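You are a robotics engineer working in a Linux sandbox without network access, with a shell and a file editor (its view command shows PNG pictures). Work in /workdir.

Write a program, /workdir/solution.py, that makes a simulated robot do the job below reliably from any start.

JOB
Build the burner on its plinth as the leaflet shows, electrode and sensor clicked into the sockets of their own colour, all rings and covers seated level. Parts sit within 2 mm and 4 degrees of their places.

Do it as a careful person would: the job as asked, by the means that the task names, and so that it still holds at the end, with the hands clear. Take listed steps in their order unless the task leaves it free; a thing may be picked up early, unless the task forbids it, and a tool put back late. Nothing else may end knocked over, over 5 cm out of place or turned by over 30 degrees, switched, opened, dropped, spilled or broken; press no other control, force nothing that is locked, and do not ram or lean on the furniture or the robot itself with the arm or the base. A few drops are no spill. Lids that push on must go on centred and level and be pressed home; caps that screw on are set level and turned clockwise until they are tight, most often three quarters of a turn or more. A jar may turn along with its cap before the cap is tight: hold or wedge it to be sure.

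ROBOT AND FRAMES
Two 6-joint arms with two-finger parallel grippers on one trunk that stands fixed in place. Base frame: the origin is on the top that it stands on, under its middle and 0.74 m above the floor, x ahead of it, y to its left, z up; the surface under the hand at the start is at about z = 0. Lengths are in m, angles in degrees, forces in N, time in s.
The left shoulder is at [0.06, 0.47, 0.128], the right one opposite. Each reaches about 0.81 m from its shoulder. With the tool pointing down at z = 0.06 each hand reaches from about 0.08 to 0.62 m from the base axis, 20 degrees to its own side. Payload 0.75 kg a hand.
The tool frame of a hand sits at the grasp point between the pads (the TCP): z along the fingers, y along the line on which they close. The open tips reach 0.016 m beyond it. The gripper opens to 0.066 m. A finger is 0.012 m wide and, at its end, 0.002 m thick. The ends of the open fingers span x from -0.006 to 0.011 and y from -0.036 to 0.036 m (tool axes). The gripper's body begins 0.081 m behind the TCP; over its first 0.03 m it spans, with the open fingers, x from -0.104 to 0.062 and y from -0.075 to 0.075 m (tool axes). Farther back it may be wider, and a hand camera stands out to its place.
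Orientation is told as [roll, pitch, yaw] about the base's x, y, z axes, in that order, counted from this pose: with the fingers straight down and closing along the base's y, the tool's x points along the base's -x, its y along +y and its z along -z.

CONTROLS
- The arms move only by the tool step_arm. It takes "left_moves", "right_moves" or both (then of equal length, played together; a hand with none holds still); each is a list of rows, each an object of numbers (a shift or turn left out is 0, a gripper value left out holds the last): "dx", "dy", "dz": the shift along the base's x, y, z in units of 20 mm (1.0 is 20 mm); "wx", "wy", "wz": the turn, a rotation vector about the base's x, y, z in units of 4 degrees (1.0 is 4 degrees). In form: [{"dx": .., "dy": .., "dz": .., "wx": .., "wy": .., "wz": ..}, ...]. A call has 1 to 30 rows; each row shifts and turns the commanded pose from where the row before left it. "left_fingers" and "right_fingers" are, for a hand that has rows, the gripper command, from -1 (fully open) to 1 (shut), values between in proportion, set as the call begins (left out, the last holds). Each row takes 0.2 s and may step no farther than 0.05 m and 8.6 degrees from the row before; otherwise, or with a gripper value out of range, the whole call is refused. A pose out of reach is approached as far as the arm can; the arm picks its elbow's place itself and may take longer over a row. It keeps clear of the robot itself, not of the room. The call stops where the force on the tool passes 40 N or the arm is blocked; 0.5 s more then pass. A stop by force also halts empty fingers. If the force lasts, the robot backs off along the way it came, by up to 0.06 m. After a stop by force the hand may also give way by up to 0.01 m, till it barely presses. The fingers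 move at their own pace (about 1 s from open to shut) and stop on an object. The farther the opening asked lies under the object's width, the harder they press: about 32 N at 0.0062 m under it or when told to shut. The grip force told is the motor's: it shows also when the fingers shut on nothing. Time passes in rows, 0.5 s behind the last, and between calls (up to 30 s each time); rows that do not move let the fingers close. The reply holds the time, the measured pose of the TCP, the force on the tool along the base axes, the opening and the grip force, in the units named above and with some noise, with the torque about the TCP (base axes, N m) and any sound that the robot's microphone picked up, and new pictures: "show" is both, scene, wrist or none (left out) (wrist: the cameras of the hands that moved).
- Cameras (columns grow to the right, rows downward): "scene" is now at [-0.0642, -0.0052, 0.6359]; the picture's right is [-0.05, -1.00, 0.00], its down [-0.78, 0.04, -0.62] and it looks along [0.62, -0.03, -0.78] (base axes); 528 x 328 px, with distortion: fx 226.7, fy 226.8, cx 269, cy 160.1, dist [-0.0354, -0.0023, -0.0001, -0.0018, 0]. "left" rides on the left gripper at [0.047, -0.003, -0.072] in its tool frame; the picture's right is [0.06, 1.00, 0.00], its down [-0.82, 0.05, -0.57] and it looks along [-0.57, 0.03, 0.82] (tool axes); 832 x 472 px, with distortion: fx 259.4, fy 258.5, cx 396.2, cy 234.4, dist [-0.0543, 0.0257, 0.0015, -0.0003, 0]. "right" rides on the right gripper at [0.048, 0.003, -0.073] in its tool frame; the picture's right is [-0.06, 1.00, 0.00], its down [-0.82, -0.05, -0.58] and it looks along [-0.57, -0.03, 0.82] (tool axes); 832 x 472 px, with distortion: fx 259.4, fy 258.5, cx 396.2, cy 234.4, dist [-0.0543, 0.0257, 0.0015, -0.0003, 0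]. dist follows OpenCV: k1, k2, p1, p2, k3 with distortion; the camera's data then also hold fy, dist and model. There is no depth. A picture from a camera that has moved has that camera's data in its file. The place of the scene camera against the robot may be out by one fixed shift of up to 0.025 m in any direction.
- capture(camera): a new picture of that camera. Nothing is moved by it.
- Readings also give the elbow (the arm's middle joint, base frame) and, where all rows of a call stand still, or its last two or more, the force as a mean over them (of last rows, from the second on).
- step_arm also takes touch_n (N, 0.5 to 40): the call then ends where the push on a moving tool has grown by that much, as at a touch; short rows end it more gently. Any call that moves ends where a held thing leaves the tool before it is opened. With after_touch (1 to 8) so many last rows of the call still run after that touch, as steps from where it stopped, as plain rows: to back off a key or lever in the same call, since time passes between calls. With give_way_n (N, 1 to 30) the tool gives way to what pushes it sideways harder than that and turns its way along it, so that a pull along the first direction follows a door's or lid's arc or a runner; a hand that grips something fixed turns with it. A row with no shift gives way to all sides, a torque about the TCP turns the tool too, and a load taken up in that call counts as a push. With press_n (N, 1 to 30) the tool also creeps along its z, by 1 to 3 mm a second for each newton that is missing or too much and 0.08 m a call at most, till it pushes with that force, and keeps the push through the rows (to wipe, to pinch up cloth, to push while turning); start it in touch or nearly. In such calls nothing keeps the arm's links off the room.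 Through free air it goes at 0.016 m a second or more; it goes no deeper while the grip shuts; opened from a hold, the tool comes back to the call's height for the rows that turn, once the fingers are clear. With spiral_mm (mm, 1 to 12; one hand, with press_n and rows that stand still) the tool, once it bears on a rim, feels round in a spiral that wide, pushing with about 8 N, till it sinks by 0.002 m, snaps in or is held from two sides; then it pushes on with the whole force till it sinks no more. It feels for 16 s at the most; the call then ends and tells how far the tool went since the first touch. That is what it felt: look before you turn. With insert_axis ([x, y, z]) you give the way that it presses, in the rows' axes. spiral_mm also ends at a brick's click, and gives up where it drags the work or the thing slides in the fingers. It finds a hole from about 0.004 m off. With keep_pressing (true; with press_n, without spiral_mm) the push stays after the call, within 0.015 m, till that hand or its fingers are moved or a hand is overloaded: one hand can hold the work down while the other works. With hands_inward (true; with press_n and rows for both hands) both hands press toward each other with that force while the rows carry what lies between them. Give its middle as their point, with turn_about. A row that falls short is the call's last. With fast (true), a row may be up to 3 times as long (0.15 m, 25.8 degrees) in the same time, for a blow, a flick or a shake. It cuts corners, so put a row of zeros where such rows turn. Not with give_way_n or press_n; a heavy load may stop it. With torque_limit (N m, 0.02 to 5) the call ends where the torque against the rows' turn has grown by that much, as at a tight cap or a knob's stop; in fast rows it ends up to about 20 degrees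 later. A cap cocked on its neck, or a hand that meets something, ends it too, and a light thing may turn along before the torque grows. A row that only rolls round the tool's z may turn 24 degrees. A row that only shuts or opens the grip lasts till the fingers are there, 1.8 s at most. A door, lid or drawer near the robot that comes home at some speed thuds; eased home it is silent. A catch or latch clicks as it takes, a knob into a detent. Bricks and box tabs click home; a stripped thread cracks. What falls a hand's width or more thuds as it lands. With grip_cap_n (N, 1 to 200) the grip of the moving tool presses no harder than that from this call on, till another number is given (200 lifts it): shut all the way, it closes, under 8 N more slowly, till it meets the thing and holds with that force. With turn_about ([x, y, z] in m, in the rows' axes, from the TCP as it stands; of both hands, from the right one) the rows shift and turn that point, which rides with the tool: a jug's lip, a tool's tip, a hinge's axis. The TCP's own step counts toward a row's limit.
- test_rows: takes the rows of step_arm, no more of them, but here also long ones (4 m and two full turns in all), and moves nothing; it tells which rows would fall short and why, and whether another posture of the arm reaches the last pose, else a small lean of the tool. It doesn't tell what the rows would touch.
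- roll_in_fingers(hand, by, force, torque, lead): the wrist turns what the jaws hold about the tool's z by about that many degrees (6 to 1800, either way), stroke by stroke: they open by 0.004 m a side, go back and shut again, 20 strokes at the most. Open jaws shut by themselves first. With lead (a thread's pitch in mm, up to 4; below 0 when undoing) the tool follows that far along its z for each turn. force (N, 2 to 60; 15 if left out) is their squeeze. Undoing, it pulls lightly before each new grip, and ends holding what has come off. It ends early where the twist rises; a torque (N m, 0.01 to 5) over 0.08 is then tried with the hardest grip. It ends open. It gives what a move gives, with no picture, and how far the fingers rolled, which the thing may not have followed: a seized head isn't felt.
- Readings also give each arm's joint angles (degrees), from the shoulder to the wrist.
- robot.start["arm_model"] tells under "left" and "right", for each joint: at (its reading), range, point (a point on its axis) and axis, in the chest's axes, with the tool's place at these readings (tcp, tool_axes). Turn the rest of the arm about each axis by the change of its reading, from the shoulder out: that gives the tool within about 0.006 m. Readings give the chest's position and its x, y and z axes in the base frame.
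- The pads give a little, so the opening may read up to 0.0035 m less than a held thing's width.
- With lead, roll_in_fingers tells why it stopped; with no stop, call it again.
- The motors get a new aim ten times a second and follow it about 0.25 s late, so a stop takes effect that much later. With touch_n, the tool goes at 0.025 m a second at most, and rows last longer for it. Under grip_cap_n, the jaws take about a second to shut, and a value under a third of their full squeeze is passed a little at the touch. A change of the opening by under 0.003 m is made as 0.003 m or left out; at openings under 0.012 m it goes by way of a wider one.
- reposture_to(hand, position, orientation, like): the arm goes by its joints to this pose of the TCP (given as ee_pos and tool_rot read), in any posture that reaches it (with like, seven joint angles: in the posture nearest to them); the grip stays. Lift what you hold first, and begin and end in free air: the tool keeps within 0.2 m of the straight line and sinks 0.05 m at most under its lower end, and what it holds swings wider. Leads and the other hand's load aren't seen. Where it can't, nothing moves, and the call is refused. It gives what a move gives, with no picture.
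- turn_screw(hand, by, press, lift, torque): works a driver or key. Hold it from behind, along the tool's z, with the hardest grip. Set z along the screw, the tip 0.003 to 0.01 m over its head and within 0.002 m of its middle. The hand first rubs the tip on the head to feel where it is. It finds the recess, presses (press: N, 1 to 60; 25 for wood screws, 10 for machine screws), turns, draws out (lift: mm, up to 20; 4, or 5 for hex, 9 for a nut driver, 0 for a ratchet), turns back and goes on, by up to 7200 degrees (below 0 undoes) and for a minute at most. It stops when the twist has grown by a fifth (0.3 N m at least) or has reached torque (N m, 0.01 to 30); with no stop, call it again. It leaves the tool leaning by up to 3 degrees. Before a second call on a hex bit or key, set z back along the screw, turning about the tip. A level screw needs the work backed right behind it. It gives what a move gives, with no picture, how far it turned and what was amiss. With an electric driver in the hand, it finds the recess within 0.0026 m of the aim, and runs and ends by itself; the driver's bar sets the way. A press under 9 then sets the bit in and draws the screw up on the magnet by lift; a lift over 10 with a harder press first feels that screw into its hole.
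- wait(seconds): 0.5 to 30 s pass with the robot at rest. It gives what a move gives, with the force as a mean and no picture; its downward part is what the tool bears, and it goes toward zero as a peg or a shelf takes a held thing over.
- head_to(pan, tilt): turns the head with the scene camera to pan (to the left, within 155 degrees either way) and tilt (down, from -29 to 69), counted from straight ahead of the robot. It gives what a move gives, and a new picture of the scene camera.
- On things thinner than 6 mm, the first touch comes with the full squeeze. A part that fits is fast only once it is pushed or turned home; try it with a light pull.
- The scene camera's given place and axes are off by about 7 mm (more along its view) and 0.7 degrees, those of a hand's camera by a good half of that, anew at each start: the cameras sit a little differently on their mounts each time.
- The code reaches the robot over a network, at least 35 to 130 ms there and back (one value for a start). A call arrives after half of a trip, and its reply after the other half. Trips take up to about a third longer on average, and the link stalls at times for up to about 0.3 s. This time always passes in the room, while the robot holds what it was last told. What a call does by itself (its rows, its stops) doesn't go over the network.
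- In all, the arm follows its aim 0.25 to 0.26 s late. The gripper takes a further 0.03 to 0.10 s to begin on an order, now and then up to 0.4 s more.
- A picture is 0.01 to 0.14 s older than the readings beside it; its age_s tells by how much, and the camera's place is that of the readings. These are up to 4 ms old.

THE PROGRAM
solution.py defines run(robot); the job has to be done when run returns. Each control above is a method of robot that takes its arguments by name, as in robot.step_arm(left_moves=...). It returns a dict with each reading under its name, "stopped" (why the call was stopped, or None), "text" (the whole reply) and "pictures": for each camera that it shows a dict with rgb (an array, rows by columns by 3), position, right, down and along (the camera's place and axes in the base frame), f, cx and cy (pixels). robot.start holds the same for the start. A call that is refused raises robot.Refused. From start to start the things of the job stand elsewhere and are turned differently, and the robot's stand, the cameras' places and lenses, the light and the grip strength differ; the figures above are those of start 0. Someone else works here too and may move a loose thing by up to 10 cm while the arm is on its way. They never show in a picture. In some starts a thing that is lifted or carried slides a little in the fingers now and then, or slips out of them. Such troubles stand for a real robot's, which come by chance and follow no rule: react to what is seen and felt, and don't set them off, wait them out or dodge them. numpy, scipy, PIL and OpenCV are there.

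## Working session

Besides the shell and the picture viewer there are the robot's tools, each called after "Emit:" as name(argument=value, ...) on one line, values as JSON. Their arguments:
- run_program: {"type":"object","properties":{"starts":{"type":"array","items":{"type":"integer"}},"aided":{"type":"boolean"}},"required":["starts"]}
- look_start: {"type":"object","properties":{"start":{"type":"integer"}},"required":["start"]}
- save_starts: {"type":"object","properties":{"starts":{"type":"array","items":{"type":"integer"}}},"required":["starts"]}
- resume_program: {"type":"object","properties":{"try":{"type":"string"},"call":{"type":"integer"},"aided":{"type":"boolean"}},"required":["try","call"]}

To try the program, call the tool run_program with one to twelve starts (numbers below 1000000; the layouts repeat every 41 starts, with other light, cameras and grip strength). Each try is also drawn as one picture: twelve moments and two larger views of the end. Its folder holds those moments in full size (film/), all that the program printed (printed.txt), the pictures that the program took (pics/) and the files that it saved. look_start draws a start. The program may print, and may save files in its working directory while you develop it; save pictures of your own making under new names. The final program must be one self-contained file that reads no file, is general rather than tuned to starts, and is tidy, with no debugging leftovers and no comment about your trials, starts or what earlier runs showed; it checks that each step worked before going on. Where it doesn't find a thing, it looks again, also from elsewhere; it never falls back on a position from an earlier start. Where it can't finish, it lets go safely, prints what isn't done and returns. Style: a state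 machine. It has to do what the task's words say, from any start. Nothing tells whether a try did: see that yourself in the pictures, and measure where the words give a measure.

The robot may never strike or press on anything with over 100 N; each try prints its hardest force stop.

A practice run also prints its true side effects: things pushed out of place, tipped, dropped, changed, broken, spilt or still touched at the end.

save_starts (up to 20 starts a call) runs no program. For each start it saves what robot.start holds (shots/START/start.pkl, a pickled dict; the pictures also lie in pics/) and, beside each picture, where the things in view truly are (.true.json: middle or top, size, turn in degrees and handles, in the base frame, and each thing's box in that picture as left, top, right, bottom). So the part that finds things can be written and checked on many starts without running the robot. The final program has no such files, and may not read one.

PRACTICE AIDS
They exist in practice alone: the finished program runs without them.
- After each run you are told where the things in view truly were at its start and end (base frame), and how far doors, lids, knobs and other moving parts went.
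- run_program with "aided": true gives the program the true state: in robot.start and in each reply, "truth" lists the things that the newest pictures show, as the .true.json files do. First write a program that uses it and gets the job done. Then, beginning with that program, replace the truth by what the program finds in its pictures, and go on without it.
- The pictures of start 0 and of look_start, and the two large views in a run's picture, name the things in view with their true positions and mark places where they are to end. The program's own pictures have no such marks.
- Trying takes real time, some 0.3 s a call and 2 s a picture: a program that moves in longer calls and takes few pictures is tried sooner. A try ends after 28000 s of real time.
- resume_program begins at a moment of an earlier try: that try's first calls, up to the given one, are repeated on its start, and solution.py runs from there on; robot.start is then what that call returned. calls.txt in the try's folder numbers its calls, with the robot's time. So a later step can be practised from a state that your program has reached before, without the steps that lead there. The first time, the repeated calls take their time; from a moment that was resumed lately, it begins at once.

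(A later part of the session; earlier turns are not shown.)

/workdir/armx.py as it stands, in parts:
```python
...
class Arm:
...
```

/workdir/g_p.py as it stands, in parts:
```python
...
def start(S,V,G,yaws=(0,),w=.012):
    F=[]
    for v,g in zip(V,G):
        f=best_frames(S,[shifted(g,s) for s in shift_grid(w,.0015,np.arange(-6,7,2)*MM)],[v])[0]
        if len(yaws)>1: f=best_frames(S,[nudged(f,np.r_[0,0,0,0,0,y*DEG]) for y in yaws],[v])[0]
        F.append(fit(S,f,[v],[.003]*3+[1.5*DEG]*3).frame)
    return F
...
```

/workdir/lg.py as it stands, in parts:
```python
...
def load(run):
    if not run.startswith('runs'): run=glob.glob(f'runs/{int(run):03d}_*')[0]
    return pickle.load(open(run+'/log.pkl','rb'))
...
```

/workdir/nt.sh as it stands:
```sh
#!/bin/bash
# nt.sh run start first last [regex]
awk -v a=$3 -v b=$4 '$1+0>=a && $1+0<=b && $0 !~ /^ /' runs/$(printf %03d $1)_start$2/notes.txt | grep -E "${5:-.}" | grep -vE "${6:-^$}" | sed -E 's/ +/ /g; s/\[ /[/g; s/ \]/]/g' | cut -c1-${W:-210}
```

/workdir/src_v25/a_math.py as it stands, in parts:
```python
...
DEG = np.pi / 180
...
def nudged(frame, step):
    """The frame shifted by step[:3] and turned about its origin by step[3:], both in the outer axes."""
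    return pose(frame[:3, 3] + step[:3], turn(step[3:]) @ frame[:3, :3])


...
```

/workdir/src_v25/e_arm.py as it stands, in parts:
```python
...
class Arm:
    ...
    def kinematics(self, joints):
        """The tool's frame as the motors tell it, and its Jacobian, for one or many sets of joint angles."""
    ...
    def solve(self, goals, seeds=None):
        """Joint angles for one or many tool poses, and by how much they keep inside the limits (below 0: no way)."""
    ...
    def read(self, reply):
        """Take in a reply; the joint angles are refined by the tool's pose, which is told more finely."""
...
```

```bash
cd /workdir; W=230 ./nt.sh 25 48 270 360 . "swing|search|allows|^[0-9]+ [0-9.]+ (hover|grip)" | head -70; echo; W=230 ./nt.sh 25 61 360 420 . "swing|search|allows|^[0-9]+ [0-9.]+ (hover|grip)" | head -50
```

```text
274 373.6 inspect 0.56 [1.03 0.17] [0.498 0.282 -0.056] [0.326 0.234 0.012] 0.3
274 373.6 == grasp spoked head
274 373.6 plans [(2.2, 'left', 0, 31), (2.4, 'left', 6, 31), (2.4, 'left', 6, 31), (2.6, 'left', 6, 31)]
279 383.7 last look 0.59 0.65 [1.17 0.15] [-0.1 -0.2 0.3][0.39 0.17 0.08]
282 386.9 reach [0.9 -0.1 0.1][-0.05 -0.17 0.23]
283 388.0 == lift spoked head
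286 392.1 hold 0.62 462 [0.4 -0.2 -1.2][0.37 0.25 -0.08] slid 0.63 [0.4 -0.2 -1.3][0.43 0.18 -0.08]
286 392.1 == bring spoked head
286 392.1 seats [0.7]
290 402.3 hold 0.57 462 [0.5 -0.2 -1.3][0.44 0.1 -0.14] slid 0.57 [0.5 -0.2 -1.4][0.46 0.08 -0.15]
290 402.3 plinth 0.53 171 [0.2 -0.7 -0.2][-0.13 0.16 0.02]
290 402.3 == align spoked head
298 411.2 hold 0.57 462 [0.6 -0.2 -1.3][0.39 0.16 -0.24] slid 0.56 [0.6 -0.2 -1.3][0.41 0.2 -0.23]
298 411.2 plinth 0.48 223 [-0.1 -0.4 0.3][-0.2 -0.11 -0.03]
301 413.8 steer (3.0, 0.3) 04 (1.7, 1.0) 34 (2.1, 1.1) 34 (0.1, 0.7) [-0.1 -0.1 -0.][0.83 0.4 -0.06]
302 414.5 hold 0.57 460 [0.6 -0.1 -1.3][0.36 0.14 -0.24] slid 0.57 [0.6 -0.1 -1.3][0.37 0.04 -0.25]
302 414.5 plinth 0.46 274 [0.1 0.3 -0.2][0.01 -0.22 0.13]
302 414.5 aligned [1.4 0.9 34.7][0.76 -2.04 -0.07]
302 414.5 == insert spoked head
303 417.4 dipped [-0.9 -0.2 19.1][0.27 -0.4 -0.18] [-3.8 8.5 -0.5]
304 420.0 heard ['heard: pop, pop'] 0
305 420.7 sink [0.0] [-4.4 7.7 1.8]
305 420.7 sunk [-3.9 -1.2 1.4][0.21 -0.24 -0.07]
306 421.5 hold 0.57 392 [0.5 -0.1 -1.6][-0.07 0.18 -0.01] slid 0.57 [0.5 -0.1 -1.7][-0.06 0.08 -0.02]
306 421.5 plinth 0.48 283 [-1.1 2.5 0.6][0.18 0.21 -0.04]
306 421.5 in [-1.4 -0.3 1.2][0.74 -0.7 -0.27]
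306 421.5 == centre spoked head
306 421.5 == release spoked head
307 422.8 relaxed [-1.3 -0.6 1.7][0.91 -1.13 -0.47] [8.6 -19.7 0.6]
308 424.6 let go [-0.9 -0.4 1.7][0.96 -1.2 -0.48] [2.1 -4.6 0.6]
310 427.6 == verify spoked head
316 434.8 plinth 0.56 788 [-0.6 1.2 -0.2][0.21 -0.12 0.05]
316 434.8 verify 0.54 [0.95 0.15] [-0.3 -0.1 0.1][-0.04 -0.05 -0.12] level 0.54 [-0.327 -0.046 0.06]
316 434.8 == choose spoked head
316 434.8 == latch spoked head
316 434.8 plans [(0.5, 'right', 0, 18), (0.5, 'right', 0, 18), (0.5, 'right', 0, 18), (0.5, 'right', 0, 18)]
322 446.1 reach [0.4 -0. 2.5][0.22 -0.04 -0.16]
325 449.7 reach [0.3 0. -0.5][0.09 0.03 -0.19]
326 450.5 steer (0.3, 0.1) [0.3 0. -0.][0.11 -0.01 -0.19]
328 452.4 pressed [-0.4 -0.2 0.5][-0.04 0.07 0.17] [9.1 14.3 4.9]
329 453.4 pressed [-0.4 -0.1 0.6][-0.06 -0.13 0.22] [1.3 2.3 2.6]
330 454.3 pressed [-0.5 -0.2 0.5][-0.01 -0.09 0.2] [5.4 6.4 7.8]
331 455.3 pressed [-0.5 -0.3 0.5][0.03 -0.14 0.21] [1.5 1.5 8.1]
332 456.2 pressed [-0.4 -0.8 0.4][-0.03 -0.1 0.19] [8. 13.6 15.3]
333 457.2 pressed [-0.6 -1. 0.3][-0.02 -0.1 0.19] [5.1 7.3 16.2]
334 458.1 pressed [-1.3 -1.6 -1.6][-0.15 0.01 0.21] [2.6 4.7 15.2]
335 459.1 heard ['heard: snap'] 1
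335 459.1 pressed [-1.5 -1.6 -1.9][-0.14 0.05 0.21] [3.6 7.3 16.4]
338 462.6 plans [(0.5, 'left', 0, 18), (0.5, 'left', 0, 18), (0.5, 'left', 0, 18), (0.5, 'left', 0, 18)]
345 474.5 reach [0.1 0.2 3.][-0.43 -0.33 -0.14]
348 478.2 reach [0.3 0.2 -1.1][0.19 -0.04 -0.14]
349 478.9 steer (0.3, 0.1) [0.3 0.1 -0.][0.11 -0.08 -0.14]
351 480.9 pressed [-0.3 -0.1 1.1][-0.2 0.03 0.14] [6.3 -12.4 0.8]
352 481.8 pressed [-0.3 0. 1.][-0.2 -0.02 0.13] [5.5 -9.2 1.5]
353 482.8 pressed [-0.2 0.4 0.9][-0.11 -0.03 0.13] [7.9 -15.1 8.6]
354 483.7 pressed [-0.4 0.7 0.9][-0.1 -0.02 0.13] [3.1 -4. 9.4]
355 484.7 pressed [-0.4 0.8 0.8][-0.03 -0.1 0.1] [6.3 -10.7 13.7]
356 485.6 heard ['heard: snap'] 2
356 485.6 pressed [-0.5 0.6 -0.2][-0.16 -0.18 0.04] [5.6 -10.4 12.9]
359 489.9 == choose spoked head
359 489.9 plans [(1.1, 'left', 0, 26), (1.2, 'left', 0, 26), (1.2, 'left', 0, 26), (1.2, 'left', 0, 26)]
359 489.9 == inspect brass ring

364 520.1 last look 0.7 0.72 [1.19 0.04] [0. -0.2 -0.2][-0.13 0.16 -0.07]
366 522.7 reach [2. -1. -0.1][0.09 0.05 0.04]
369 526.3 reach [0.4 -0.9 0.2][0.02 -0.15 -0.39]
370 527.5 == lift spoked head
373 531.8 hold 0.6 465 [0.4 0.1 -1.2][0.22 0.09 0.58] slid 0.6 [0.4 0.1 -1.2][0.2 0.07 0.57]
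373 531.8 == bring spoked head
373 531.8 seats [0.6]
376 536.5 hold 0.62 471 [0.8 0.2 0.][0.11 -0.36 2.31] slid 0.63 [0.7 0.2 0.][0.13 -0.41 2.29]
376 536.5 plinth 0.54 268 [-0.2 -0.2 -0.2][0.06 0.18 -0.04]
376 536.5 == align spoked head
381 542.0 hold 0.59 470 [0.7 0.2 -0.][0.12 -0.43 2.43] slid 0.59 [0.7 0.2 0.][0.14 -0.49 2.38]
381 542.0 plinth 0.5 251 [0.1 0.1 0.1][-0.19 -0.13 -0.11]
382 543.3 steer (1.7, 0.3) 4 (0.5, 0.3) [0.2 -0.4 -0.][0.19 -0.05 -0.25]
383 544.1 hold 0.6 471 [0.7 0.2 0.][0.12 -0.4 2.39] slid 0.6 [0.7 0.2 0.][0.12 -0.47 2.38]
383 544.1 plinth 0.51 251 [-0.2 0.2 -0.][-0.03 0.03 -0.05]
385 546.1 steer (0.5, 0.3) 5 (2.0, 0.5) 4 (0.1, 0.5) [0.1 -0.1 -0.][0.49 0.28 0.17]
386 547.0 hold 0.57 471 [0.7 0.2 0.][0.11 -0.43 2.42] slid 0.57 [0.7 0.2 0.1][0.15 -0.47 2.39]
386 547.0 plinth 0.52 187 [0.3 -0.4 0.1][0.06 -0.32 0.18]
386 547.0 aligned [0.8 -0.5 35.][-1.66 -0.57 -0.36]
386 547.0 == insert spoked head
387 549.8 dipped [-1. 2.1 22.3][-0.39 0.27 -0.52] [-7.4 9.2 -3.2]
389 553.6 heard ['heard: pop'] 1
389 553.6 sink [-0.0] [-6.1 9.2 -6.]
389 553.6 sunk [-0.6 1.5 1.4][-0.69 -0.3 0.58]
390 554.5 hold 0.59 399 [0.3 0.2 -0.1][0.21 -0.43 1.9] slid 0.59 [0.2 0.2 -0.][0.2 -0.47 1.89]
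390 554.5 plinth 0.5 243 [-0.3 -0. -0.2][-0.15 0.13 0.15]
390 554.5 in [-0.1 1.1 1.9][-0.64 -0.32 0.94]
390 554.5 == centre spoked head
390 554.5 == release spoked head
391 555.9 relaxed [-0. 0.9 1.3][-1.2 -0.64 1.14] [15.1 -20.6 1.5]
392 556.9 let go [-1.2 2.5 0.3][-0.96 -0.45 0.71] [9.2 -13.1 -1.3]
394 559.9 == verify spoked head
400 565.8 plinth 0.61 737 [0.3 0.4 0.4][-0.01 -0.07 -0.13]
400 565.8 verify 0.6 [0.92 0.06] [-0.2 0.9 0.4][0.18 0.13 1.11] level 0.59 [-0.183 0.817 0.366]
400 565.8 == choose spoked head
400 565.8 == latch spoked head
400 565.8 plans [(0.5, 'left', 0, 18), (0.7, 'left', 0, 18), (0.8, 'left', 0, 18), (0.8, 'left', 0, 18)]
404 570.7 reach [-0. -0.4 -1.][0.03 0.12 0.09]
411 576.6 steer (2.1, 0.2) 4 (2.1, 1.0) 4 (2.0, 1.1) 4 (1.4, 0.9) 4 (2.0, 0.1) 4 (2.8, 1.2) 4 (0.4, 0.7) [-0.3 0.2 0.][0.74 0.51 0.09]
413 578.6 pressed [0.1 -0.7 -2.4][-0.67 -0.41 -0.11] [-3.3 3.1 -0.3]
414 579.9 pressed [-0.1 -0.5 -2.4][-0.76 -0.46 -0.11] [-6.6 8.7 0.]
415 580.9 pressed [-0.3 -0.4 -2.4][-0.76 -0.46 -0.11] [10.5 -15.5 15.6]
416 581.9 pressed [-0.3 -0.3 -2.5][-0.75 -0.45 -0.11] [-5.9 8.9 7.9]
417 582.9 heard ['heard: snap'] 2
417 582.9 pressed [-0.2 -0.4 -2.5][-0.7 -0.43 -0.11] [-7. 10.2 8.5]
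420 586.5 == choose spoked head
420 586.5 plans [(1.6, 'left', 0, 26), (1.6, 'left', 0, 26), (1.7, 'left', 0, 26), (1.8, 'left', 0, 26)]
420 586.5 == inspect brass ring
```

```bash
cd /workdir; cat lg.py | head -40; cat kin.py | head -40; for d in runs/023_* runs/025_*; do echo -n "$d  "; grep -A8 "== insert spoked" $d/notes.txt | grep -E "dipped|sunk|heard| in " | head -4 | sed -E 's/ +/ /g; s/\[ /[/g; s/ \]/]/g' | cut -d' ' -f1,3- | sed -E 's/\]\[[^]]*\]/]/' | tr '\n' '|'; echo; done
```

```text
import pickle,numpy as np,cv2,glob
def load(run):
    if not run.startswith('runs'): run=glob.glob(f'runs/{int(run):03d}_*')[0]
    return pickle.load(open(run+'/log.pkl','rb'))
def pics(L):
    out=[]
    for i,(n,k,o) in enumerate(L):
        for c,p in o.get('pictures',{}).items():
            if i>0: out.append(dict(p,cam=c,tag=o.get('tag'),i=i,o=o))
    return out
def tile(ims,cols,out='v/a.png',labels=None):
    ims=[np.ascontiguousarray(i if i.ndim==3 else np.dstack([i]*3)).astype(np.uint8) for i in ims]
    if labels is not None:
        for i,l in zip(ims,labels): cv2.putText(i,str(l),(3,14),0,0.5,(255,255,0),1)
    H=max(i.shape[0] for i in ims);W=max(i.shape[1] for i in ims)
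    ims=[np.pad(i,((0,H-i.shape[0]),(0,W-i.shape[1]),(0,0))) for i in ims]
    while len(ims)%cols: ims.append(ims[0]*0)
    cv2.imwrite(out,np.vstack([np.hstack(ims[i:i+cols]) for i in range(0,len(ims),cols)])[:,:,::-1])
def crop(im,u,v,w,h,sc,rot=True):
    M=np.array([[sc,0,w*sc/2-u*sc],[0,sc,h*sc/2-v*sc]],float)
    o=cv2.warpAffine(im,M,(int(w*sc),int(h*sc)),flags=cv2.INTER_CUBIC)
    return o[::-1,::-1] if rot else o

class Lazy(dict):
    def __missing__(s,k):
        if k!='rgb': raise KeyError(k)
        return cv2.imread(s['file'])[:,:,::-1].copy()
def ld(run,start):
    d=f'/workdir/runs/{int(run):03d}_start{start}';L=pickle.load(open(d+'/log.pkl','rb'))
    F={c:iter(sorted(glob.glob(d+f'/pics/*_{c}.png'),key=lambda f:int(f.split('/')[-1].split('_')[0]))) for c in ('left','right','scene')}
    for n,k,o in L:
        for c,p in list((o.get('pictures') or {}).items()): o['pictures'][c]=Lazy({x:y for x,y in p.items() if x!='rgb'},file=next(F[c],None))
    return L
from base import *
runs/023_start45  298 dipped [-0.7 -0.1 18.1] [-2.3 4.6 0.4]|300 sunk [-0.9 0.6 1.2]|302 in [-0.5 -0.5 1.3]|
runs/023_start49  304 dipped [0.3 -0.7 17.7] [-3.4 5.1 0.4]|306 sunk [0.4 -0.5 1.5]|308 in [0.2 -0.8 1.3]|
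runs/023_start52  360 dipped [1.9 -0.4 19.4] [-1.7 4.9 0.4]|362 sunk [0.5 -0.8 0.7]|364 in [0. -0.9 0.6]|
runs/023_start54  344 dipped [-0.6 0.4 16.6] [-1.6 4.9 0.7]|346 sunk [-0.8 -0.1 3.2]|363 in [-0.8 -0.4 0.5]|
runs/023_start56  378 dipped [-1.6 1.1 20.6] [-0.3 -0.1 3.1]|380 sunk [-0.4 0.9 4.4]|387 heard ['heard: pop']|388 heard ['heard: snap']|
runs/023_start59  360 dipped [0.5 -0.4 18.8] [0.9 -2.2 3.]|362 sunk [-1.1 -0.8 3.8]|379 in [-1. -0.8 0.9]|
runs/023_start60  297 heard ['heard: pop']|297 dipped [-1.2 0.1 23.7] [1.2 -3.4 5.4]|298 heard ['heard: snap']|299 heard ['heard: pop, pop']|
runs/023_start63  308 dipped [-0.2 0.3 18.3] [-3.2 7.1 -1.2]|310 sunk [-0.4 0. 0.9]|312 in [-0.8 -0. 0.8]|
runs/023_start65  342 dipped [-0.4 -1. 10.8] [0.1 1.4 1.7]|344 sunk [0.3 -0.6 1.]|346 in [0.8 -0.2 0.1]|
runs/023_start69  560 dipped [-0.9 0.4 19.6] [2.4 -2.5 3.5]|562 sunk [-0.5 -0.5 1.2]|564 in [-0.9 -0.5 1.1]|
runs/023_start73  337 dipped [0.9 -0.8 22.9] [2.3 -4.1 2.8]|339 sunk [-0.3 -1. 4.8]|343 sunk [1.1 -0.6 1.4]|357 dipped [-1.9 -1.1 19.5] [-5.3 17.9 -0.8]|
runs/023_start80  308 dipped [-0.5 -1. 19.3] [0.2 0. 3.3]|310 sunk [-0.1 -0.7 0.7]|312 in [-0.9 -0.8 1.]|
runs/025_start102  658 dipped [1. 0.3 16.3] [-3.5 4.5 -0.1]|660 sunk [0.7 0.7 0.6]|661 in [0.2 0.7 -0.]|
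runs/025_start41  286 dipped [-0.7 -0.3 23.9] [1.9 -1.8 2.2]|288 sunk [0.6 -0.2 4.8]|289 in [0.5 -0.2 4.6]|
runs/025_start42  295 dipped [-0.6 -1. 22.4] [1.2 -3.3 2.8]|297 sunk [-1. -0.8 3.4]|298 in [-0.9 -0.6 2.3]|
runs/025_start43  288 dipped [1.4 0.7 19.2] [-8.6 18.3 -4.2]|290 sunk [-0.4 -0.5 1.1]|291 in [-0.9 -0.9 0.8]|
runs/025_start44  295 dipped [0.1 1.7 19.9] [-1.3 2.6 0.3]|297 sunk [-0.9 -0.6 1.3]|298 in [-1.1 -0.7 1.]|
runs/025_start46  338 heard ['heard: pop'] 1|338 dipped [-1.2 -0.7 15.7] [-3.6 9. -1.8]|339 heard ['heard: snap'] 2|340 sunk [-1.2 -0.8 0.6]|
runs/025_start47  288 dipped [-0.8 -0.5 17.5] [-1.2 2.3 -0.1]|290 sunk [-0.9 -0.8 0.8]|291 in [-0.7 -0.6 0.1]|
runs/025_start48  303 dipped [-0.9 -0.2 19.1] [-3.8 8.5 -0.5]|304 heard ['heard: pop, pop'] 0|305 sunk [-3.9 -1.2 1.4]|306 in [-1.4 -0.3 1.2]|
runs/025_start50  291 dipped [-1.1 -0. 19.5] [-2.6 5.3 0.3]|293 sunk [-1. -0.7 3.]|294 in [-0.8 -0.7 2.5]|
runs/025_start51  308 dipped [-0.4 -0.1 17.3] [-4. 5.7 0.6]|310 sunk [0.2 0.1 1.5]|311 in [0.3 -0.5 1.2]|
runs/025_start53  296 dipped [-0.5 -0.6 17.9] [-6.2 11.3 -0.7]|298 sunk [-0.4 0.1 1.]|299 in [-1.2 0.2 0.5]|
runs/025_start61  387 dipped [-1. 2.1 22.3] [-7.4 9.2 -3.2]|389 heard ['heard: pop'] 1|389 sunk [-0.6 1.5 1.4]|390 in [-0.1 1.1 1.9]|
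```

```bash
cd /workdir; cat > t39.py <<'EOF'
# joint changes in the head's dip and glide
import sys,glob,re,pickle,numpy as np
np.set_printoptions(precision=2,suppress=True,linewidth=220,sign=' ')
for d in sorted(sum((glob.glob(f'runs/{int(r):03d}_*') for r in sys.argv[1:]),[])):
    N=open(d+'/notes.txt').read().split('\n')
    i=next(k for k,l in enumerate(N) if '== insert spoked' in l)
    c0=int(N[i].split()[0]); c1=int(next(l for l in N[i:] if 'dipped' in l).split()[0])
    L=pickle.load(open(d+'/log.pkl','rb'))
    side='left' if 'left_moves' in L[c1][1] else 'right'
    q=lambda c:np.array(L[c][2][side+'_joint angles'])[[0,1,3,4,5,6]]
    al=next(l for l in N[i-3:i+1] if 'aligned' in l)
    st=[l for l in N[i-12:i] if ' steer ' in l][-1]
    pop=any('pop' in l for l in N[i:i+8])
    print(d[5:],'POP' if pop else '   ',side[0],q(c0).round(0),'dip',q(c1)-q(c0),'glide',q(c1+1)-q(c1),re.findall(r'\[.*',st)[0].replace('  ',' '))
EOF
python3 t39.py 23 25
```

```text
023_start45     l [ 71.  36.  63.   5.  76. -57.] dip [ 0.   1.5  0.4  0.  -0.3  0. ] glide [ 0.1  0.   3.4 -0.2 -4.2 -0.5] [ 0.3 0.1 -0. ][ 0.3 -0.06 -0. ]
023_start49     l [ 59.  35.  64.   9.  79. -56.] dip [ 0.   1.7  0.2  0.   0.1  0. ] glide [ 0.  -0.1  3.   0.1 -3.8 -0.3] [-0.8 0.7 -0. ][0.24 0.03 0.31]
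023_start52     l [66. 25. 81. -2. 69. 10.] dip [ 0.   1.7  0.3  0.2 -0.1  0. ] glide [-0.3  1.   1.6  0.2 -2.6  0.2] [ 0.2 0.1 -0. ][0.83 0.19 0.17]
023_start54     l [ 72.  32.  69.  11.  72. -71.] dip [ 0.   1.7  0.6  0.1 -0.4 -0.1] glide [ 0.   0.   2.   0.1 -2.5 -1.2] [-0.2 0.3 -0. ][ 0.56 -0.14 -0.36]
023_start56 POP l [ 56.  40.  56.   7.  71. -37.] dip [ 0.   1.1  0.9  0.4 -0.7 -0.2] glide [ 0.   0.4  2.3 -0.2 -3.1 -0.6] [ 0.3 -0.1 -0. ][ 0.29 0.01 -0.46]
023_start59     l [69. 35. 63. -0. 76. -7.] dip [ 0.   1.4  0.7  0.3 -0.6  0. ] glide [ 0.   0.1  2.2  0.1 -2.2 -0.8] [-1. -0. -0.][0.07 0.71 0.34]
023_start60 POP l [69. 35. 65. -1. 76. -9.] dip [ 0.   0.8  0.2  0.1  0.  -0.5] glide [ 1.2  0.4  2.7 -3.2 -4.   1.2] [ 0.1 0.2 -0. ][1.18 0.84 0.1 ]
023_start63     l [ 69.  25.  80.   1.  71. -72.] dip [ 0.   1.8 -0.1  0.  -0.1 -0.1] glide [ 0.   0.8  1.9  0.  -2.9 -0.2] [-0.4 -0. -0. ][ 0.08 -0.04 -0.14]
023_start65     l [72. 40. 54. -3. 71. -5.] dip [-0.1  2.6  1.   0.1 -1.  -0.4] glide [ 0.   0.9  0.1  0.  -0.5  0.2] [-0.3 -0.6 -0. ][ 0.46 0.25 -0.14]
023_start69     l [ 70.  40.  55.  -2.  82. -68.] dip [ 0.   1.4  0.3 -0.2 -0.2  0. ] glide [-0.1  0.1  3.4  0.1 -4.1 -0.2] [ 0. -0.2 -0. ][ 0.16 0.05 -0.1 ]
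023_start73     l [70. 42. 50. -7. 77. 53.] dip [ 0.   1.1  0.5  0.   0.   0.2] glide [ 0.1  0.2  3.1 -0.2 -3.2 -0.3] [-0.9 0.7 -0. ][0.96 0.45 0.12]
023_start80     l [ 68.  33.  66.   3.  72. -10.] dip [ 0.   2.   0.1 -0.1  0.1 -0.1] glide [ 0.   0.5  2.1  0.1 -3.2  0. ] [ 0.4 0. -0. ][0.51 0.08 0.22]
025_start102     l [54. 39. 56. -2. 75. 19.] dip [-0.1  1.8  0.5  0.1 -0.8  0. ] glide [ 0.1  0.4  2.3 -0.1 -2.7  0.5] [-0.2 -0.5 -0. ][-0.12 -0.22 -0.23]
025_start41     l [ 61.  32.  68.   8.  73. -76.] dip [ 0.   0.8  0.1  0.  -0.3  0. ] glide [ 0.   0.5  2.8 -0.2 -3.6 -0.6] [ 0.5 -0.1 -0. ][ 0.36 -0.63 -0.25]
025_start42     l [69. 34. 65.  0. 73. -1.] dip [ 0.   1.5  0.2  0.  -0.1  0. ] glide [ 0.2  0.5  2.7 -0.5 -3.3 -0.7] [ 0.3 -0.4 -0. ][ 0.62 -0.05 0.06]
025_start43     l [ 63.  44.  47.   1.  82. -11.] dip [ 0.   1.9  0.2  0.1 -0.6  0. ] glide [ 0.2 -0.2  3.9 -0.3 -3.8  0. ] [ 0.1 0.2 -0. ][-0.01 0.  0.28]
025_start44     l [68. 28. 77.  4. 59. -5.] dip [ 0.   1.6  0.3 -0.5 -0.4  0. ] glide [ 0.   1.1  1.5  0.4 -1.9 -1.4] [ 0.3 0.6 -0. ][ 1.04 0.75 -0.71]
025_start46 POP l [  61.   28.   74.    9.   77.  110.] dip [-0.1  2.1  0.3  0.2 -0.1 -0.2] glide [ 0.3  0.9  1.5 -0.5 -2.5 -0.1] [ 0.  0.6 -0. ][ 0.36 -0.5  0.33]
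025_start47     l [ 70.  41.  54.  -3.  76. -14.] dip [ 0.   1.4  0.5 -0.1 -0.3 -0.2] glide [ 0.  -0.1  3.3  0.1 -4.   0.5] [ 0.3 -0.2 -0. ][-0.28 -0.01 0.41]
025_start48 POP l [ 66.  29.  75.   1.  74. -70.] dip [ 0.1  1.5  0.2 -0.2  0.   0.1] glide [ 0.   0.6  2.5  0.  -2.9  0. ] [-0.1 -0.1 -0. ][ 0.83 0.4 -0.06]
025_start50     l [69. 37. 61. -2. 78. -6.] dip [ 0.   1.3  0.4 -0.1 -0.1 -0.1] glide [ 0.1 -0.1  3.   0.  -3.7 -0.1] [-0.3 0.1 0. ][-0.14 0.16 0.63]
025_start51     l [ 62.  33.  68.   5.  74. -55.] dip [ 0.   1.4  0.7 -0.1 -0.9  0. ] glide [-0.1  0.   2.2  0.2 -2.6 -1.8] [-0.  0.6 0. ][ 0.06 0.16 -0.96]
025_start53     l [ 60.  26.  79.  11.  70. -81.] dip [-0.1  1.9  0.   0.1  0.2 -0.2] glide [ 0.   0.9  2.1  0.2 -3.4 -0.3] [-0.  0.2 -0. ][0.56 0.17 0.57]
025_start61 POP l [54. 41. 53. -2. 77. 19.] dip [ 0.   1.1  0.3  0.1  0.1 -0.2] glide [ 0.1  0.1  3.8 -0.5 -4.6  1.6] [ 0.1 -0.1 -0. ][0.49 0.28 0.17]
```

```bash
cd /workdir; cat base.py | head -30; cat armx.py | head -30; cat > t40.py <<'EOF'
# t40.py run start first last : commanded joints against read ones, per call
import sys,glob,pickle,numpy as np
exec(''.join(open(f).read() for f in sorted(glob.glob('/workdir/src/[a-e]*.py'))))
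def trace(*a):pass
np.set_printoptions(precision=2,suppress=True,linewidth=220,sign=' ',floatmode='fixed')
def series(run,st):
    L=pickle.load(open(f'/workdir/runs/{int(run):03d}_start{st}/log.pkl','rb'))
    class R: start=L[0][2]
    for c in ('left','right'): R.start['pictures'][c]['rgb']=np.zeros((40,40,3),np.uint8)
    arms={s:Arm(R,s,None) for s in ('left','right')}
    out={}
    for i,(n,k,o) in enumerate(L):
        if n!='step_arm': continue
        s='left' if 'left_moves' in k else 'right';a=arms[s]
        for r in k[s+'_moves']:
            a.command=nudged(a.command,np.array([r['dx']*.02,r['dy']*.02,r['dz']*.02,r['wx']*4*DEG,r['wy']*4*DEG,r['wz']*4*DEG]))
        a.read(o)
        if o['stopped'] or 'out of reach' in o['text']: a.command=a.reading
        out[i]=(s,a.solve(a.command,a.joints)[0]/DEG,a.joints/DEG,a.force,len(k[s+'_moves']),a.kinematics(a.joints)[0][:3,3])
    return out
if __name__=='__main__':
    run,st,a,b=map(int,sys.argv[1:5]);S=series(run,st);N=open(f'runs/{run:03d}_start{st}/notes.txt').read().split('\n')
    last={}
    for i,(s,c,q,f,n,p) in S.items():
        if a<=i<=b: print(i,'%2d'%n,'dcmd',c-last[s][0],'dq',q-last[s][1],'lag',c-q,' '.join(l.split()[2] for l in N if l.startswith(f'{i} '))[:40])
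        last[s]=(c,q)
EOF
python3 t40.py 23 56 366 381; echo; python3 t40.py 25 48 290 306; echo; python3 t40.py 23 65 330 344
```

```text
import numpy as np, pickle, cv2, time
from scipy.spatial.transform import Rotation as Rot
R0=np.diag([-1.0,1.0,-1.0])
def rpy(a): return Rot.from_euler('xyz',a,degrees=True).as_matrix()@R0
J=[0,1,3,4,5,6]
class Kin:
    def __init__(s,start,h):
        m=start['arm_model'][h]; c=np.array(start['chest position'])
        s.q0=np.radians(np.array(m['at'])[J]); s.pt=np.array(m['point'])[J]+c; s.ax=np.array(m['axis'])[J]; s.ax/=np.linalg.norm(s.ax,axis=1)[:,None]
        s.p0=np.array(m['tcp'])+c; s.R0=Rot.from_matrix(np.array(m['tool_axes']).T).as_matrix()
    def fk(s,q):
        R=np.eye(3);t=np.zeros(3);A=[];P=[]
        for a,p,d in zip(s.ax,s.pt,q-s.q0):
            A.append(R@a);P.append(R@p+t)
            Ri=Rot.from_rotvec(a*d).as_matrix(); t=t+R@(p-Ri@p); R=R@Ri
        p=R@s.p0+t;A=np.array(A)
        return p,R@s.R0,np.vstack([np.cross(A,p-np.array(P)).T,A.T])
    def ik(s,p,R,q):
        q=q.copy()
        for i in range(20):
            pp,RR,Jm=s.fk(q); e=np.r_[p-pp,Rot.from_matrix(R@RR.T).as_rotvec()]
            q+=np.linalg.solve(Jm,e)
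            if np.abs(e).max()<1e-8: break
        return q
class D:
    def __init__(s,robot):
        s.r=robot; s.last=robot.start; s.log=[('start',{},robot.start)]; s.t0=time.time()
        s.T={t['name']:t for t in robot.start.get('truth',[])}
    def call(s,name,tag='',**k):
        o=getattr(s.r,name)(**k); o['tag']=tag; o['wall']=time.time()-s.t0; s.log.append((name,k,o))
import pickle,time
J=[0,1,3,4,5,6]
class Link:
    def __init__(s,robot):
        s.r=robot; s.last=robot.start; s.log=[('start',{},robot.start)]; s.t0=time.time(); s.T={t['name']:t for t in robot.start.get('truth',[])}; s.txt=open('notes.txt','w')
    def call(s,name,tag='',**k):
        o=getattr(s.r,name)(**k); o['tag']=tag; o['wall']=time.time()-s.t0; s.log.append((name,k,o))
        if 'left_ee_pos' in o: s.last=o
        for t in o.get('truth',[]): s.T[t['name']]=t
        return o
    def say(s,*a): print(len(s.log)-1,s.last['clock'],*a,file=s.txt,flush=True)
    def save(s): pickle.dump(s.log,open('log.pkl','wb'))
class Arm:
    PLAY=np.array([.2,1.2,.35,.2,.15,.2])*DEG
    JUMP=np.array([.06,.15,.13,.1,.1,.1])*DEG
    STIFF=np.array([140,130,150,70,70,70.])
    def __init__(s,link,side,start):
        s.link=link; s.side=side; m=start['arm_model'][side]; c=np.array(start['chest position'])
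        s.q0=np.array(m['at'])[J]*DEG; s.pt=np.array(m['point'])[J]+c; s.ax=unit(np.array(m['axis'])[J]); s.rng=np.array(m['range'])[J]*DEG
        s.tool0=pose(np.array(m['tcp'])+c,squared_up(m['tool_axes'])); s.off=np.zeros(6); s.q=s.q0.copy(); s.read(); s.centre=s.q.copy(); T=s.fk(s.q)[0]; s.cmd=pose(T[:3,3],FINGERS_DOWN); s.lag=gap(T,s.cmd)
    def fk(s,q):
        R=np.eye(3);t=np.zeros(3);A=[];P=[]
        for a,p,d in zip(s.ax,s.pt,q-s.q0):
            A.append(R@a);P.append(R@p+t);Ri=turn(a*d);t=t+R@(p-Ri@p);R=R@Ri
        T=pose(t,R)@s.tool0;A=np.array(A)
        return T,np.vstack([np.cross(A,T[:3,3]-np.array(P)).T,A.T])
    def true(s,q=None): return s.fk((s.q if q is None else q)+s.off)
    def ik(s,goal,q):
        for i in range(20):
            T,Jm=s.true(q);e=gap(goal,T)
366  2 dcmd [-0.46 -5.99  7.83  1.11 -8.28 -1.02] dq [-0.07 -3.37  7.11  0.83 -7.88 -1.27] lag [-0.13 -4.12  1.99 -0.15 -1.66  0.42] 
367  1 dcmd [-0.22  1.41  1.06  0.35 -0.68  0.38] dq [-0.28 -0.06  0.58  0.30 -0.67  0.28] lag [-0.08 -2.65  2.46 -0.11 -1.68  0.51] 
368  5 dcmd [-0.00  1.25  0.22  0.02 -0.10 -0.01] dq [-0.21  0.10  0.64  0.59 -0.40 -0.20] lag [ 0.13 -1.50  2.05 -0.68 -1.37  0.70] 
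369  4 dcmd [-0.00  0.90  0.16  0.01 -0.07 -0.01] dq [ 0.00  1.11 -0.01 -0.08  0.19  0.21] lag [ 0.13 -1.72  2.22 -0.59 -1.64  0.48] hover
370  1 dcmd [ 0.00 -0.88 -0.16 -0.01  0.07  0.01] dq [ 0.02  0.01 -0.00 -0.11  0.07  0.02] lag [ 0.12 -2.61  2.07 -0.49 -1.63  0.46] 
371  1 dcmd [-0.00  0.00 -0.00  0.00  0.00 -0.00] dq [ 0.02 -0.03 -0.18 -0.01  0.16  0.07] lag [ 0.09 -2.57  2.24 -0.47 -1.80  0.39] hold plinth
372  1 dcmd [-0.00 -0.00  0.00  0.51 -0.00 -0.02] dq [ 0.03 -0.01 -0.07  0.33 -0.01 -0.03] lag [ 0.07 -2.56  2.32 -0.29 -1.79  0.40] 
373  1 dcmd [ 0.00  0.00 -0.00 -0.35  0.00  0.01] dq [-0.01  0.03 -0.03  0.07  0.04 -0.07] lag [ 0.07 -2.59  2.35 -0.70 -1.83  0.48] 
374  1 dcmd [ 0.00  0.00 -0.00 -0.24  0.00  0.01] dq [-0.00 -0.03  0.05 -0.05 -0.03  0.01] lag [ 0.08 -2.56  2.30 -0.90 -1.79  0.48] 
375  1 dcmd [ 0.00  0.00 -0.00 -0.19  0.00  0.01] dq [-0.02  0.02 -0.00 -0.50  0.06 -0.03] lag [ 0.09 -2.59  2.30 -0.58 -1.85  0.51] 
376  1 dcmd [ 0.00  0.00  0.00  0.80 -0.15 -0.03] dq [ 0.03  0.01  0.01  0.35 -0.09  0.01] lag [ 0.07 -2.59  2.30 -0.12 -1.91  0.48] steer
377  1 dcmd [-0.00 -0.00  0.00 -0.00 -0.00 -0.00] dq [ 0.00  0.00 -0.01  0.03 -0.03 -0.00] lag [ 0.07 -2.60  2.31 -0.15 -1.88  0.48] hold plinth aligned ==
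378 10 dcmd [-0.01  2.61  0.47  0.04 -0.21 -0.03] dq [-0.03  1.12  0.98  0.37 -0.64 -0.18] lag [ 0.09 -1.11  1.80 -0.49 -1.45  0.63] dipped
379 11 dcmd [ 0.10  0.24  2.65 -0.29 -3.22 -1.06] dq [ 0.02  0.34  2.28 -0.17 -3.08 -0.57] lag [ 0.18 -1.20  2.16 -0.60 -1.59  0.14] 
380  1 dcmd [-0.00  0.13  0.02  0.00 -0.01 -0.00] dq [ 0.01  0.04  0.09 -0.01 -0.12 -0.05] lag [ 0.17 -1.11  2.10 -0.60 -1.48  0.19] sink sunk
381  1 dcmd [ 0.00  0.00 -0.00 -0.18 -0.14  0.01] dq [-0.00 -0.00  0.10 -0.00 -0.10 -0.01] lag [ 0.18 -1.11  2.00 -0.77 -1.52  0.20] 

290  1 dcmd [ 0.00  0.00 -0.00 -0.00 -0.00 -0.00] dq [ 0.01  0.01 -0.01 -0.01 -0.01 -0.04] lag [ 0.29 -0.61  1.10 -0.27 -2.45  0.35] hold plinth ==
291  2 dcmd [-0.10 -4.17  6.13  0.05 -8.31  0.38] dq [ 0.03 -1.68  4.66  0.05 -7.21  0.24] lag [ 0.16 -3.09  2.56 -0.26 -3.55  0.50] 
292  2 dcmd [-0.03 -0.23  1.42 -0.04 -0.99 -0.03] dq [-0.04 -0.71  2.27  0.01 -1.75  0.01] lag [ 0.17 -2.61  1.71 -0.31 -2.78  0.45] 
293  4 dcmd [-0.00  1.17  0.04  0.01 -0.01  0.00] dq [-0.05 -0.14  0.56  0.02 -0.51 -0.03] lag [ 0.22 -1.29  1.19 -0.32 -2.28  0.48] 
294  4 dcmd [-0.00  1.01  0.03  0.01 -0.01  0.00] dq [ 0.00 -0.03  0.12  0.05  0.12 -0.01] lag [ 0.22 -0.25  1.11 -0.37 -2.41  0.49] 
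295  4 dcmd [-0.00  0.95  0.03  0.01 -0.01  0.00] dq [-0.07  0.62  0.02 -0.02 -0.19 -0.04] lag [ 0.28  0.09  1.12 -0.35 -2.23  0.54] 
296  2 dcmd [-0.00  0.36  0.01  0.00 -0.00  0.00] dq [-0.01  0.50 -0.01  0.10  0.10 -0.02] lag [ 0.29 -0.05  1.14 -0.45 -2.33  0.56] hover
297  1 dcmd [ 0.00 -0.94 -0.03 -0.01  0.01 -0.00] dq [ 0.03  0.02 -0.02 -0.20  0.07  0.09] lag [ 0.26 -1.01  1.13 -0.26 -2.39  0.47] 
298  1 dcmd [-0.00 -0.00  0.00  0.00 -0.00 -0.00] dq [-0.00 -0.01  0.01 -0.00  0.01 -0.00] lag [ 0.27 -1.01  1.12 -0.26 -2.39  0.47] hold plinth
299  1 dcmd [ 0.20  0.01  0.02 -0.02 -1.39  0.01] dq [ 0.04  0.00 -0.01  0.17 -1.01  0.00] lag [ 0.43 -0.99  1.15 -0.44 -2.77  0.48] 
300  1 dcmd [-0.00 -0.01 -0.01  0.52  0.40 -0.03] dq [ 0.13  0.01  0.01  0.24 -0.11  0.09] lag [ 0.30 -1.01  1.14 -0.16 -2.26  0.36] 
301  1 dcmd [-0.00 -0.00 -0.01 -0.61  0.52  0.03] dq [ 0.00 -0.02  0.07 -0.36  0.43 -0.06] lag [ 0.30 -1.00  1.06 -0.42 -2.17  0.45] steer
302  1 dcmd [-0.00  0.00 -0.00  0.00  0.00 -0.00] dq [ 0.01 -0.00  0.01 -0.04  0.02  0.01] lag [ 0.29 -0.99  1.05 -0.38 -2.19  0.44] hold plinth aligned ==
303 10 dcmd [-0.01  2.66  0.09  0.01 -0.03  0.00] dq [ 0.09  1.53  0.20 -0.23 -0.03  0.05] lag [ 0.19  0.13  0.94 -0.13 -2.19  0.40] dipped
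304 10 dcmd [-0.11  0.74  2.42 -0.08 -3.12  0.15] dq [-0.03  0.57  2.51 -0.02 -2.91  0.01] lag [ 0.11  0.30  0.85 -0.19 -2.40  0.53] heard
305  1 dcmd [-0.00  0.08  0.00  0.00 -0.00  0.00] dq [-0.01  0.00 -0.01 -0.00 -0.00  0.10] lag [ 0.12  0.38  0.86 -0.18 -2.40  0.43] sink sunk
306  1 dcmd [ 0.00  0.00  0.00  0.00  0.00  0.00] dq [ 0.00  0.00  0.00  0.00  0.00  0.00] lag [ 0.12  0.38  0.86 -0.18 -2.40  0.43] hold plinth in == ==

330  2 dcmd [-0.23  2.72  1.41  0.28 -0.91  0.36] dq [ 0.02 -0.27  3.23  0.37 -2.57  0.01] lag [ 0.06  0.25 -1.55 -0.14  0.56  0.31] 
331  3 dcmd [-0.00  0.71  0.11 -0.00 -0.04  0.01] dq [-0.03  0.64  0.06  0.21  0.24  0.37] lag [ 0.09  0.33 -1.50 -0.34  0.27 -0.05] hover
332  1 dcmd [ 0.00 -0.88 -0.13  0.00  0.05 -0.01] dq [ 0.04  0.21 -0.86 -0.23  0.74  0.19] lag [ 0.05 -0.76 -0.77 -0.11 -0.42 -0.25] 
333  1 dcmd [ 0.00  0.00 -0.00  0.00  0.00 -0.00] dq [ 0.00  0.02 -0.06  0.01 -0.00  0.00] lag [ 0.05 -0.78 -0.71 -0.11 -0.42 -0.25] hold plinth
334  1 dcmd [-0.00  0.01  0.00 -0.54 -0.60 -0.00] dq [-0.01 -0.01 -0.05 -0.36 -0.52 -0.07] lag [ 0.06 -0.76 -0.65 -0.29 -0.50 -0.18] 
335  1 dcmd [ 0.00 -0.00 -0.00  0.31  0.00  0.00] dq [ 0.01  0.04 -0.10 -0.04  0.04  0.01] lag [ 0.05 -0.80 -0.55  0.06 -0.54 -0.19] 
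336  1 dcmd [ 0.00 -0.00 -0.00  0.13  0.00  0.00] dq [ 0.01  0.01 -0.21  0.23 -0.04 -0.23] lag [ 0.04 -0.80 -0.35 -0.05 -0.50  0.04] 
337  1 dcmd [ 0.00 -0.01 -0.00 -0.44  1.36 -0.00] dq [-0.01  0.02 -0.06 -0.11  1.13 -0.03] lag [ 0.05 -0.84 -0.29 -0.39 -0.27  0.07] 
338  1 dcmd [-0.00  0.01  0.00 -0.00 -0.73  0.00] dq [ 0.02 -0.01 -0.01 -0.18 -0.40  0.15] lag [ 0.04 -0.82 -0.28 -0.20 -0.61 -0.09] 
339  1 dcmd [-0.00  0.00  0.00  0.26 -0.36  0.00] dq [ 0.00  0.06 -0.21  0.01 -0.04  0.00] lag [ 0.03 -0.87 -0.07  0.05 -0.93 -0.09] 
340  1 dcmd [ 0.00 -0.00 -0.00  0.14  0.00 -0.42] dq [-0.02 -0.01 -0.01  0.28  0.00 -0.35] lag [ 0.06 -0.86 -0.06 -0.09 -0.93 -0.16] steer
341  1 dcmd [ 0.00 -0.00  0.00 -0.00 -0.00  0.00] dq [-0.01 -0.01  0.03 -0.00 -0.05 -0.00] lag [ 0.07 -0.85 -0.10 -0.09 -0.88 -0.15] hold plinth aligned ==
342 12 dcmd [-0.00  3.30  0.49 -0.00 -0.20  0.02] dq [-0.03  2.55  0.96  0.12 -1.01 -0.39] lag [ 0.10 -0.10 -0.56 -0.21 -0.06  0.26] dipped
343  6 dcmd [ 0.14  0.86  0.71 -0.40 -1.20  0.55] dq [-0.00  0.95  0.08 -0.04 -0.57  0.21] lag [ 0.23 -0.18  0.07 -0.57 -0.70  0.60] 
344  2 dcmd [ 0.00  0.54  0.08 -0.00 -0.03  0.00] dq [ 0.06  0.02  0.02 -0.17 -0.17  0.21] lag [ 0.17  0.34  0.13 -0.40 -0.56  0.39] sink sunk ==
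```

```bash
cd /workdir; cat > t41.py <<'EOF'
# over all shoulder-only calls: elbow and wrist motion against the coupling that the Cartesian sag gives
import sys,glob,re,numpy as np
from t40 import series
np.set_printoptions(precision=2,suppress=True,linewidth=220,sign=' ',floatmode='fixed')
rows=[]
for d in sorted(sum((glob.glob(f'runs/{int(r):03d}_*') for r in sys.argv[1:]),[])):
    run,st=map(int,re.findall(r'\d+',d));S=series(run,st);N=open(d+'/notes.txt').read().split('\n')
    last={};prev={}
    for i,(s,c,q,f,n,p) in S.items(): prev[i]=last.get(s);last[s]=(c,q)
    l=next(l for l in N if 'dipped' in l);i=int(l.split()[0]);s,c,q,f,n,p=S[i];c0,q0=prev[i]
    print(d[5:],'dcmd',(c-c0)[[1,2,4]],'dq',(q-q0)[[1,2,4]],'lag before',(c0-q0)[[1,2,4]],'after',(c-q)[[1,2,4]],'q',q[[1,2,4]].round())
EOF
python3 t41.py 23 25
```

```text
023_start45 dcmd [ 2.64  0.21 -0.08] dq [ 1.56  0.45 -0.27] lag before [-1.16  1.15 -2.28] after [-0.08  0.91 -2.08] q [ 37.00  63.00  76.00]
023_start49 dcmd [ 2.75  0.15 -0.06] dq [ 1.72  0.23  0.10] lag before [-1.22  1.46 -2.35] after [-0.19  1.38 -2.50] q [ 36.00  64.00  79.00]
023_start52 dcmd [ 2.85  0.08 -0.02] dq [ 1.66  0.26 -0.08] lag before [ 0.71 -1.49  1.15] after [ 1.91 -1.66  1.21] q [ 27.00  81.00  69.00]
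023_start54 dcmd [ 2.63  0.29 -0.12] dq [ 1.71  0.54 -0.46] lag before [-1.22  0.38 -0.93] after [-0.31  0.12 -0.58] q [ 34.00  69.00  72.00]
023_start56 dcmd [ 2.61  0.47 -0.21] dq [ 1.12  0.98 -0.64] lag before [-2.60  2.31 -1.88] after [-1.11  1.80 -1.45] q [ 41.00  57.00  70.00]
023_start59 dcmd [ 2.77  0.20 -0.08] dq [ 1.42  0.69 -0.59] lag before [-0.80  0.53 -1.47] after [ 0.56  0.04 -0.95] q [ 36.00  64.00  76.00]
023_start60 dcmd [ 2.42  0.20 -0.07] dq [ 0.87  0.20 -0.01] lag before [-0.86  0.40 -1.29] after [ 0.69  0.40 -1.36] q [ 35.00  65.00  75.00]
023_start63 dcmd [ 2.67  0.15 -0.05] dq [ 1.84 -0.09 -0.09] lag before [-2.25  2.04 -2.95] after [-1.42  2.28 -2.91] q [ 27.00  80.00  71.00]
023_start65 dcmd [ 3.30  0.49 -0.20] dq [ 2.55  0.96 -1.01] lag before [-0.85 -0.10 -0.88] after [-0.10 -0.56 -0.06] q [ 43.00  54.00  70.00]
023_start69 dcmd [ 2.54  0.30 -0.13] dq [ 1.42  0.31 -0.22] lag before [-1.84  0.88 -0.94] after [-0.72  0.86 -0.85] q [ 42.00  55.00  82.00]
023_start73 dcmd [ 2.56  0.40 -0.17] dq [ 1.05  0.45 -0.02] lag before [-0.96 -0.33 -0.22] after [ 0.54 -0.39 -0.38] q [ 43.00  50.00  77.00]
023_start80 dcmd [ 3.01  0.18 -0.06] dq [ 1.99  0.07  0.08] lag before [-0.61  0.38 -1.39] after [ 0.41  0.49 -1.52] q [ 35.00  66.00  72.00]
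025_start102 dcmd [ 2.79  0.09 -0.02] dq [ 1.83  0.48 -0.84] lag before [ 0.19 -0.49 -1.26] after [ 1.15 -0.88 -0.44] q [ 41.00  57.00  74.00]
025_start41 dcmd [ 2.28  0.15 -0.06] dq [ 0.83  0.13 -0.31] lag before [-1.22  0.84 -1.81] after [ 0.23  0.85 -1.57] q [ 33.00  69.00  72.00]
025_start42 dcmd [ 2.94  0.16 -0.05] dq [ 1.53  0.19 -0.12] lag before [-0.32 -0.40 -0.98] after [ 1.09 -0.43 -0.91] q [ 35.00  65.00  73.00]
025_start43 dcmd [ 2.73  0.45 -0.18] dq [ 1.86  0.15 -0.62] lag before [-0.69 -0.29 -1.69] after [ 0.18  0.01 -1.25] q [ 45.00  47.00  81.00]
025_start44 dcmd [ 2.69  0.04  0.00] dq [ 1.47  0.23 -0.38] lag before [-0.22 -0.48 -1.05] after [ 0.99 -0.67 -0.67] q [ 29.00  77.00  59.00]
025_start46 dcmd [ 3.29 -0.02  0.04] dq [ 2.16  0.30 -0.14] lag before [ 0.18  0.09 -0.95] after [ 1.31 -0.23 -0.78] q [ 30.00  75.00  77.00]
025_start47 dcmd [ 2.51  0.41 -0.17] dq [ 1.49  0.50 -0.36] lag before [-1.22 -0.18 -0.30] after [-0.20 -0.27 -0.12] q [ 43.00  54.00  76.00]
025_start48 dcmd [ 2.66  0.09 -0.03] dq [ 1.53  0.20 -0.03] lag before [-0.99  1.05 -2.19] after [ 0.13  0.94 -2.19] q [ 30.00  75.00  74.00]
025_start50 dcmd [ 2.49  0.19 -0.06] dq [ 1.28  0.37 -0.09] lag before [-0.19 -0.72 -0.66] after [ 1.02 -0.90 -0.63] q [ 38.00  61.00  78.00]
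025_start51 dcmd [ 2.58  0.14 -0.04] dq [ 1.35  0.71 -0.87] lag before [-0.84  1.23 -2.72] after [ 0.39  0.66 -1.90] q [ 34.00  68.00  74.00]
025_start53 dcmd [ 2.83  0.06 -0.01] dq [ 1.91 -0.03  0.17] lag before [-0.65  0.64 -1.77] after [ 0.28  0.74 -1.95] q [ 28.00  79.00  70.00]
025_start61 dcmd [ 2.44  0.37 -0.17] dq [ 1.07  0.33  0.11] lag before [-1.37 -0.45 -0.00] after [ 0.01 -0.41 -0.28] q [ 42.00  54.00  77.00]
```

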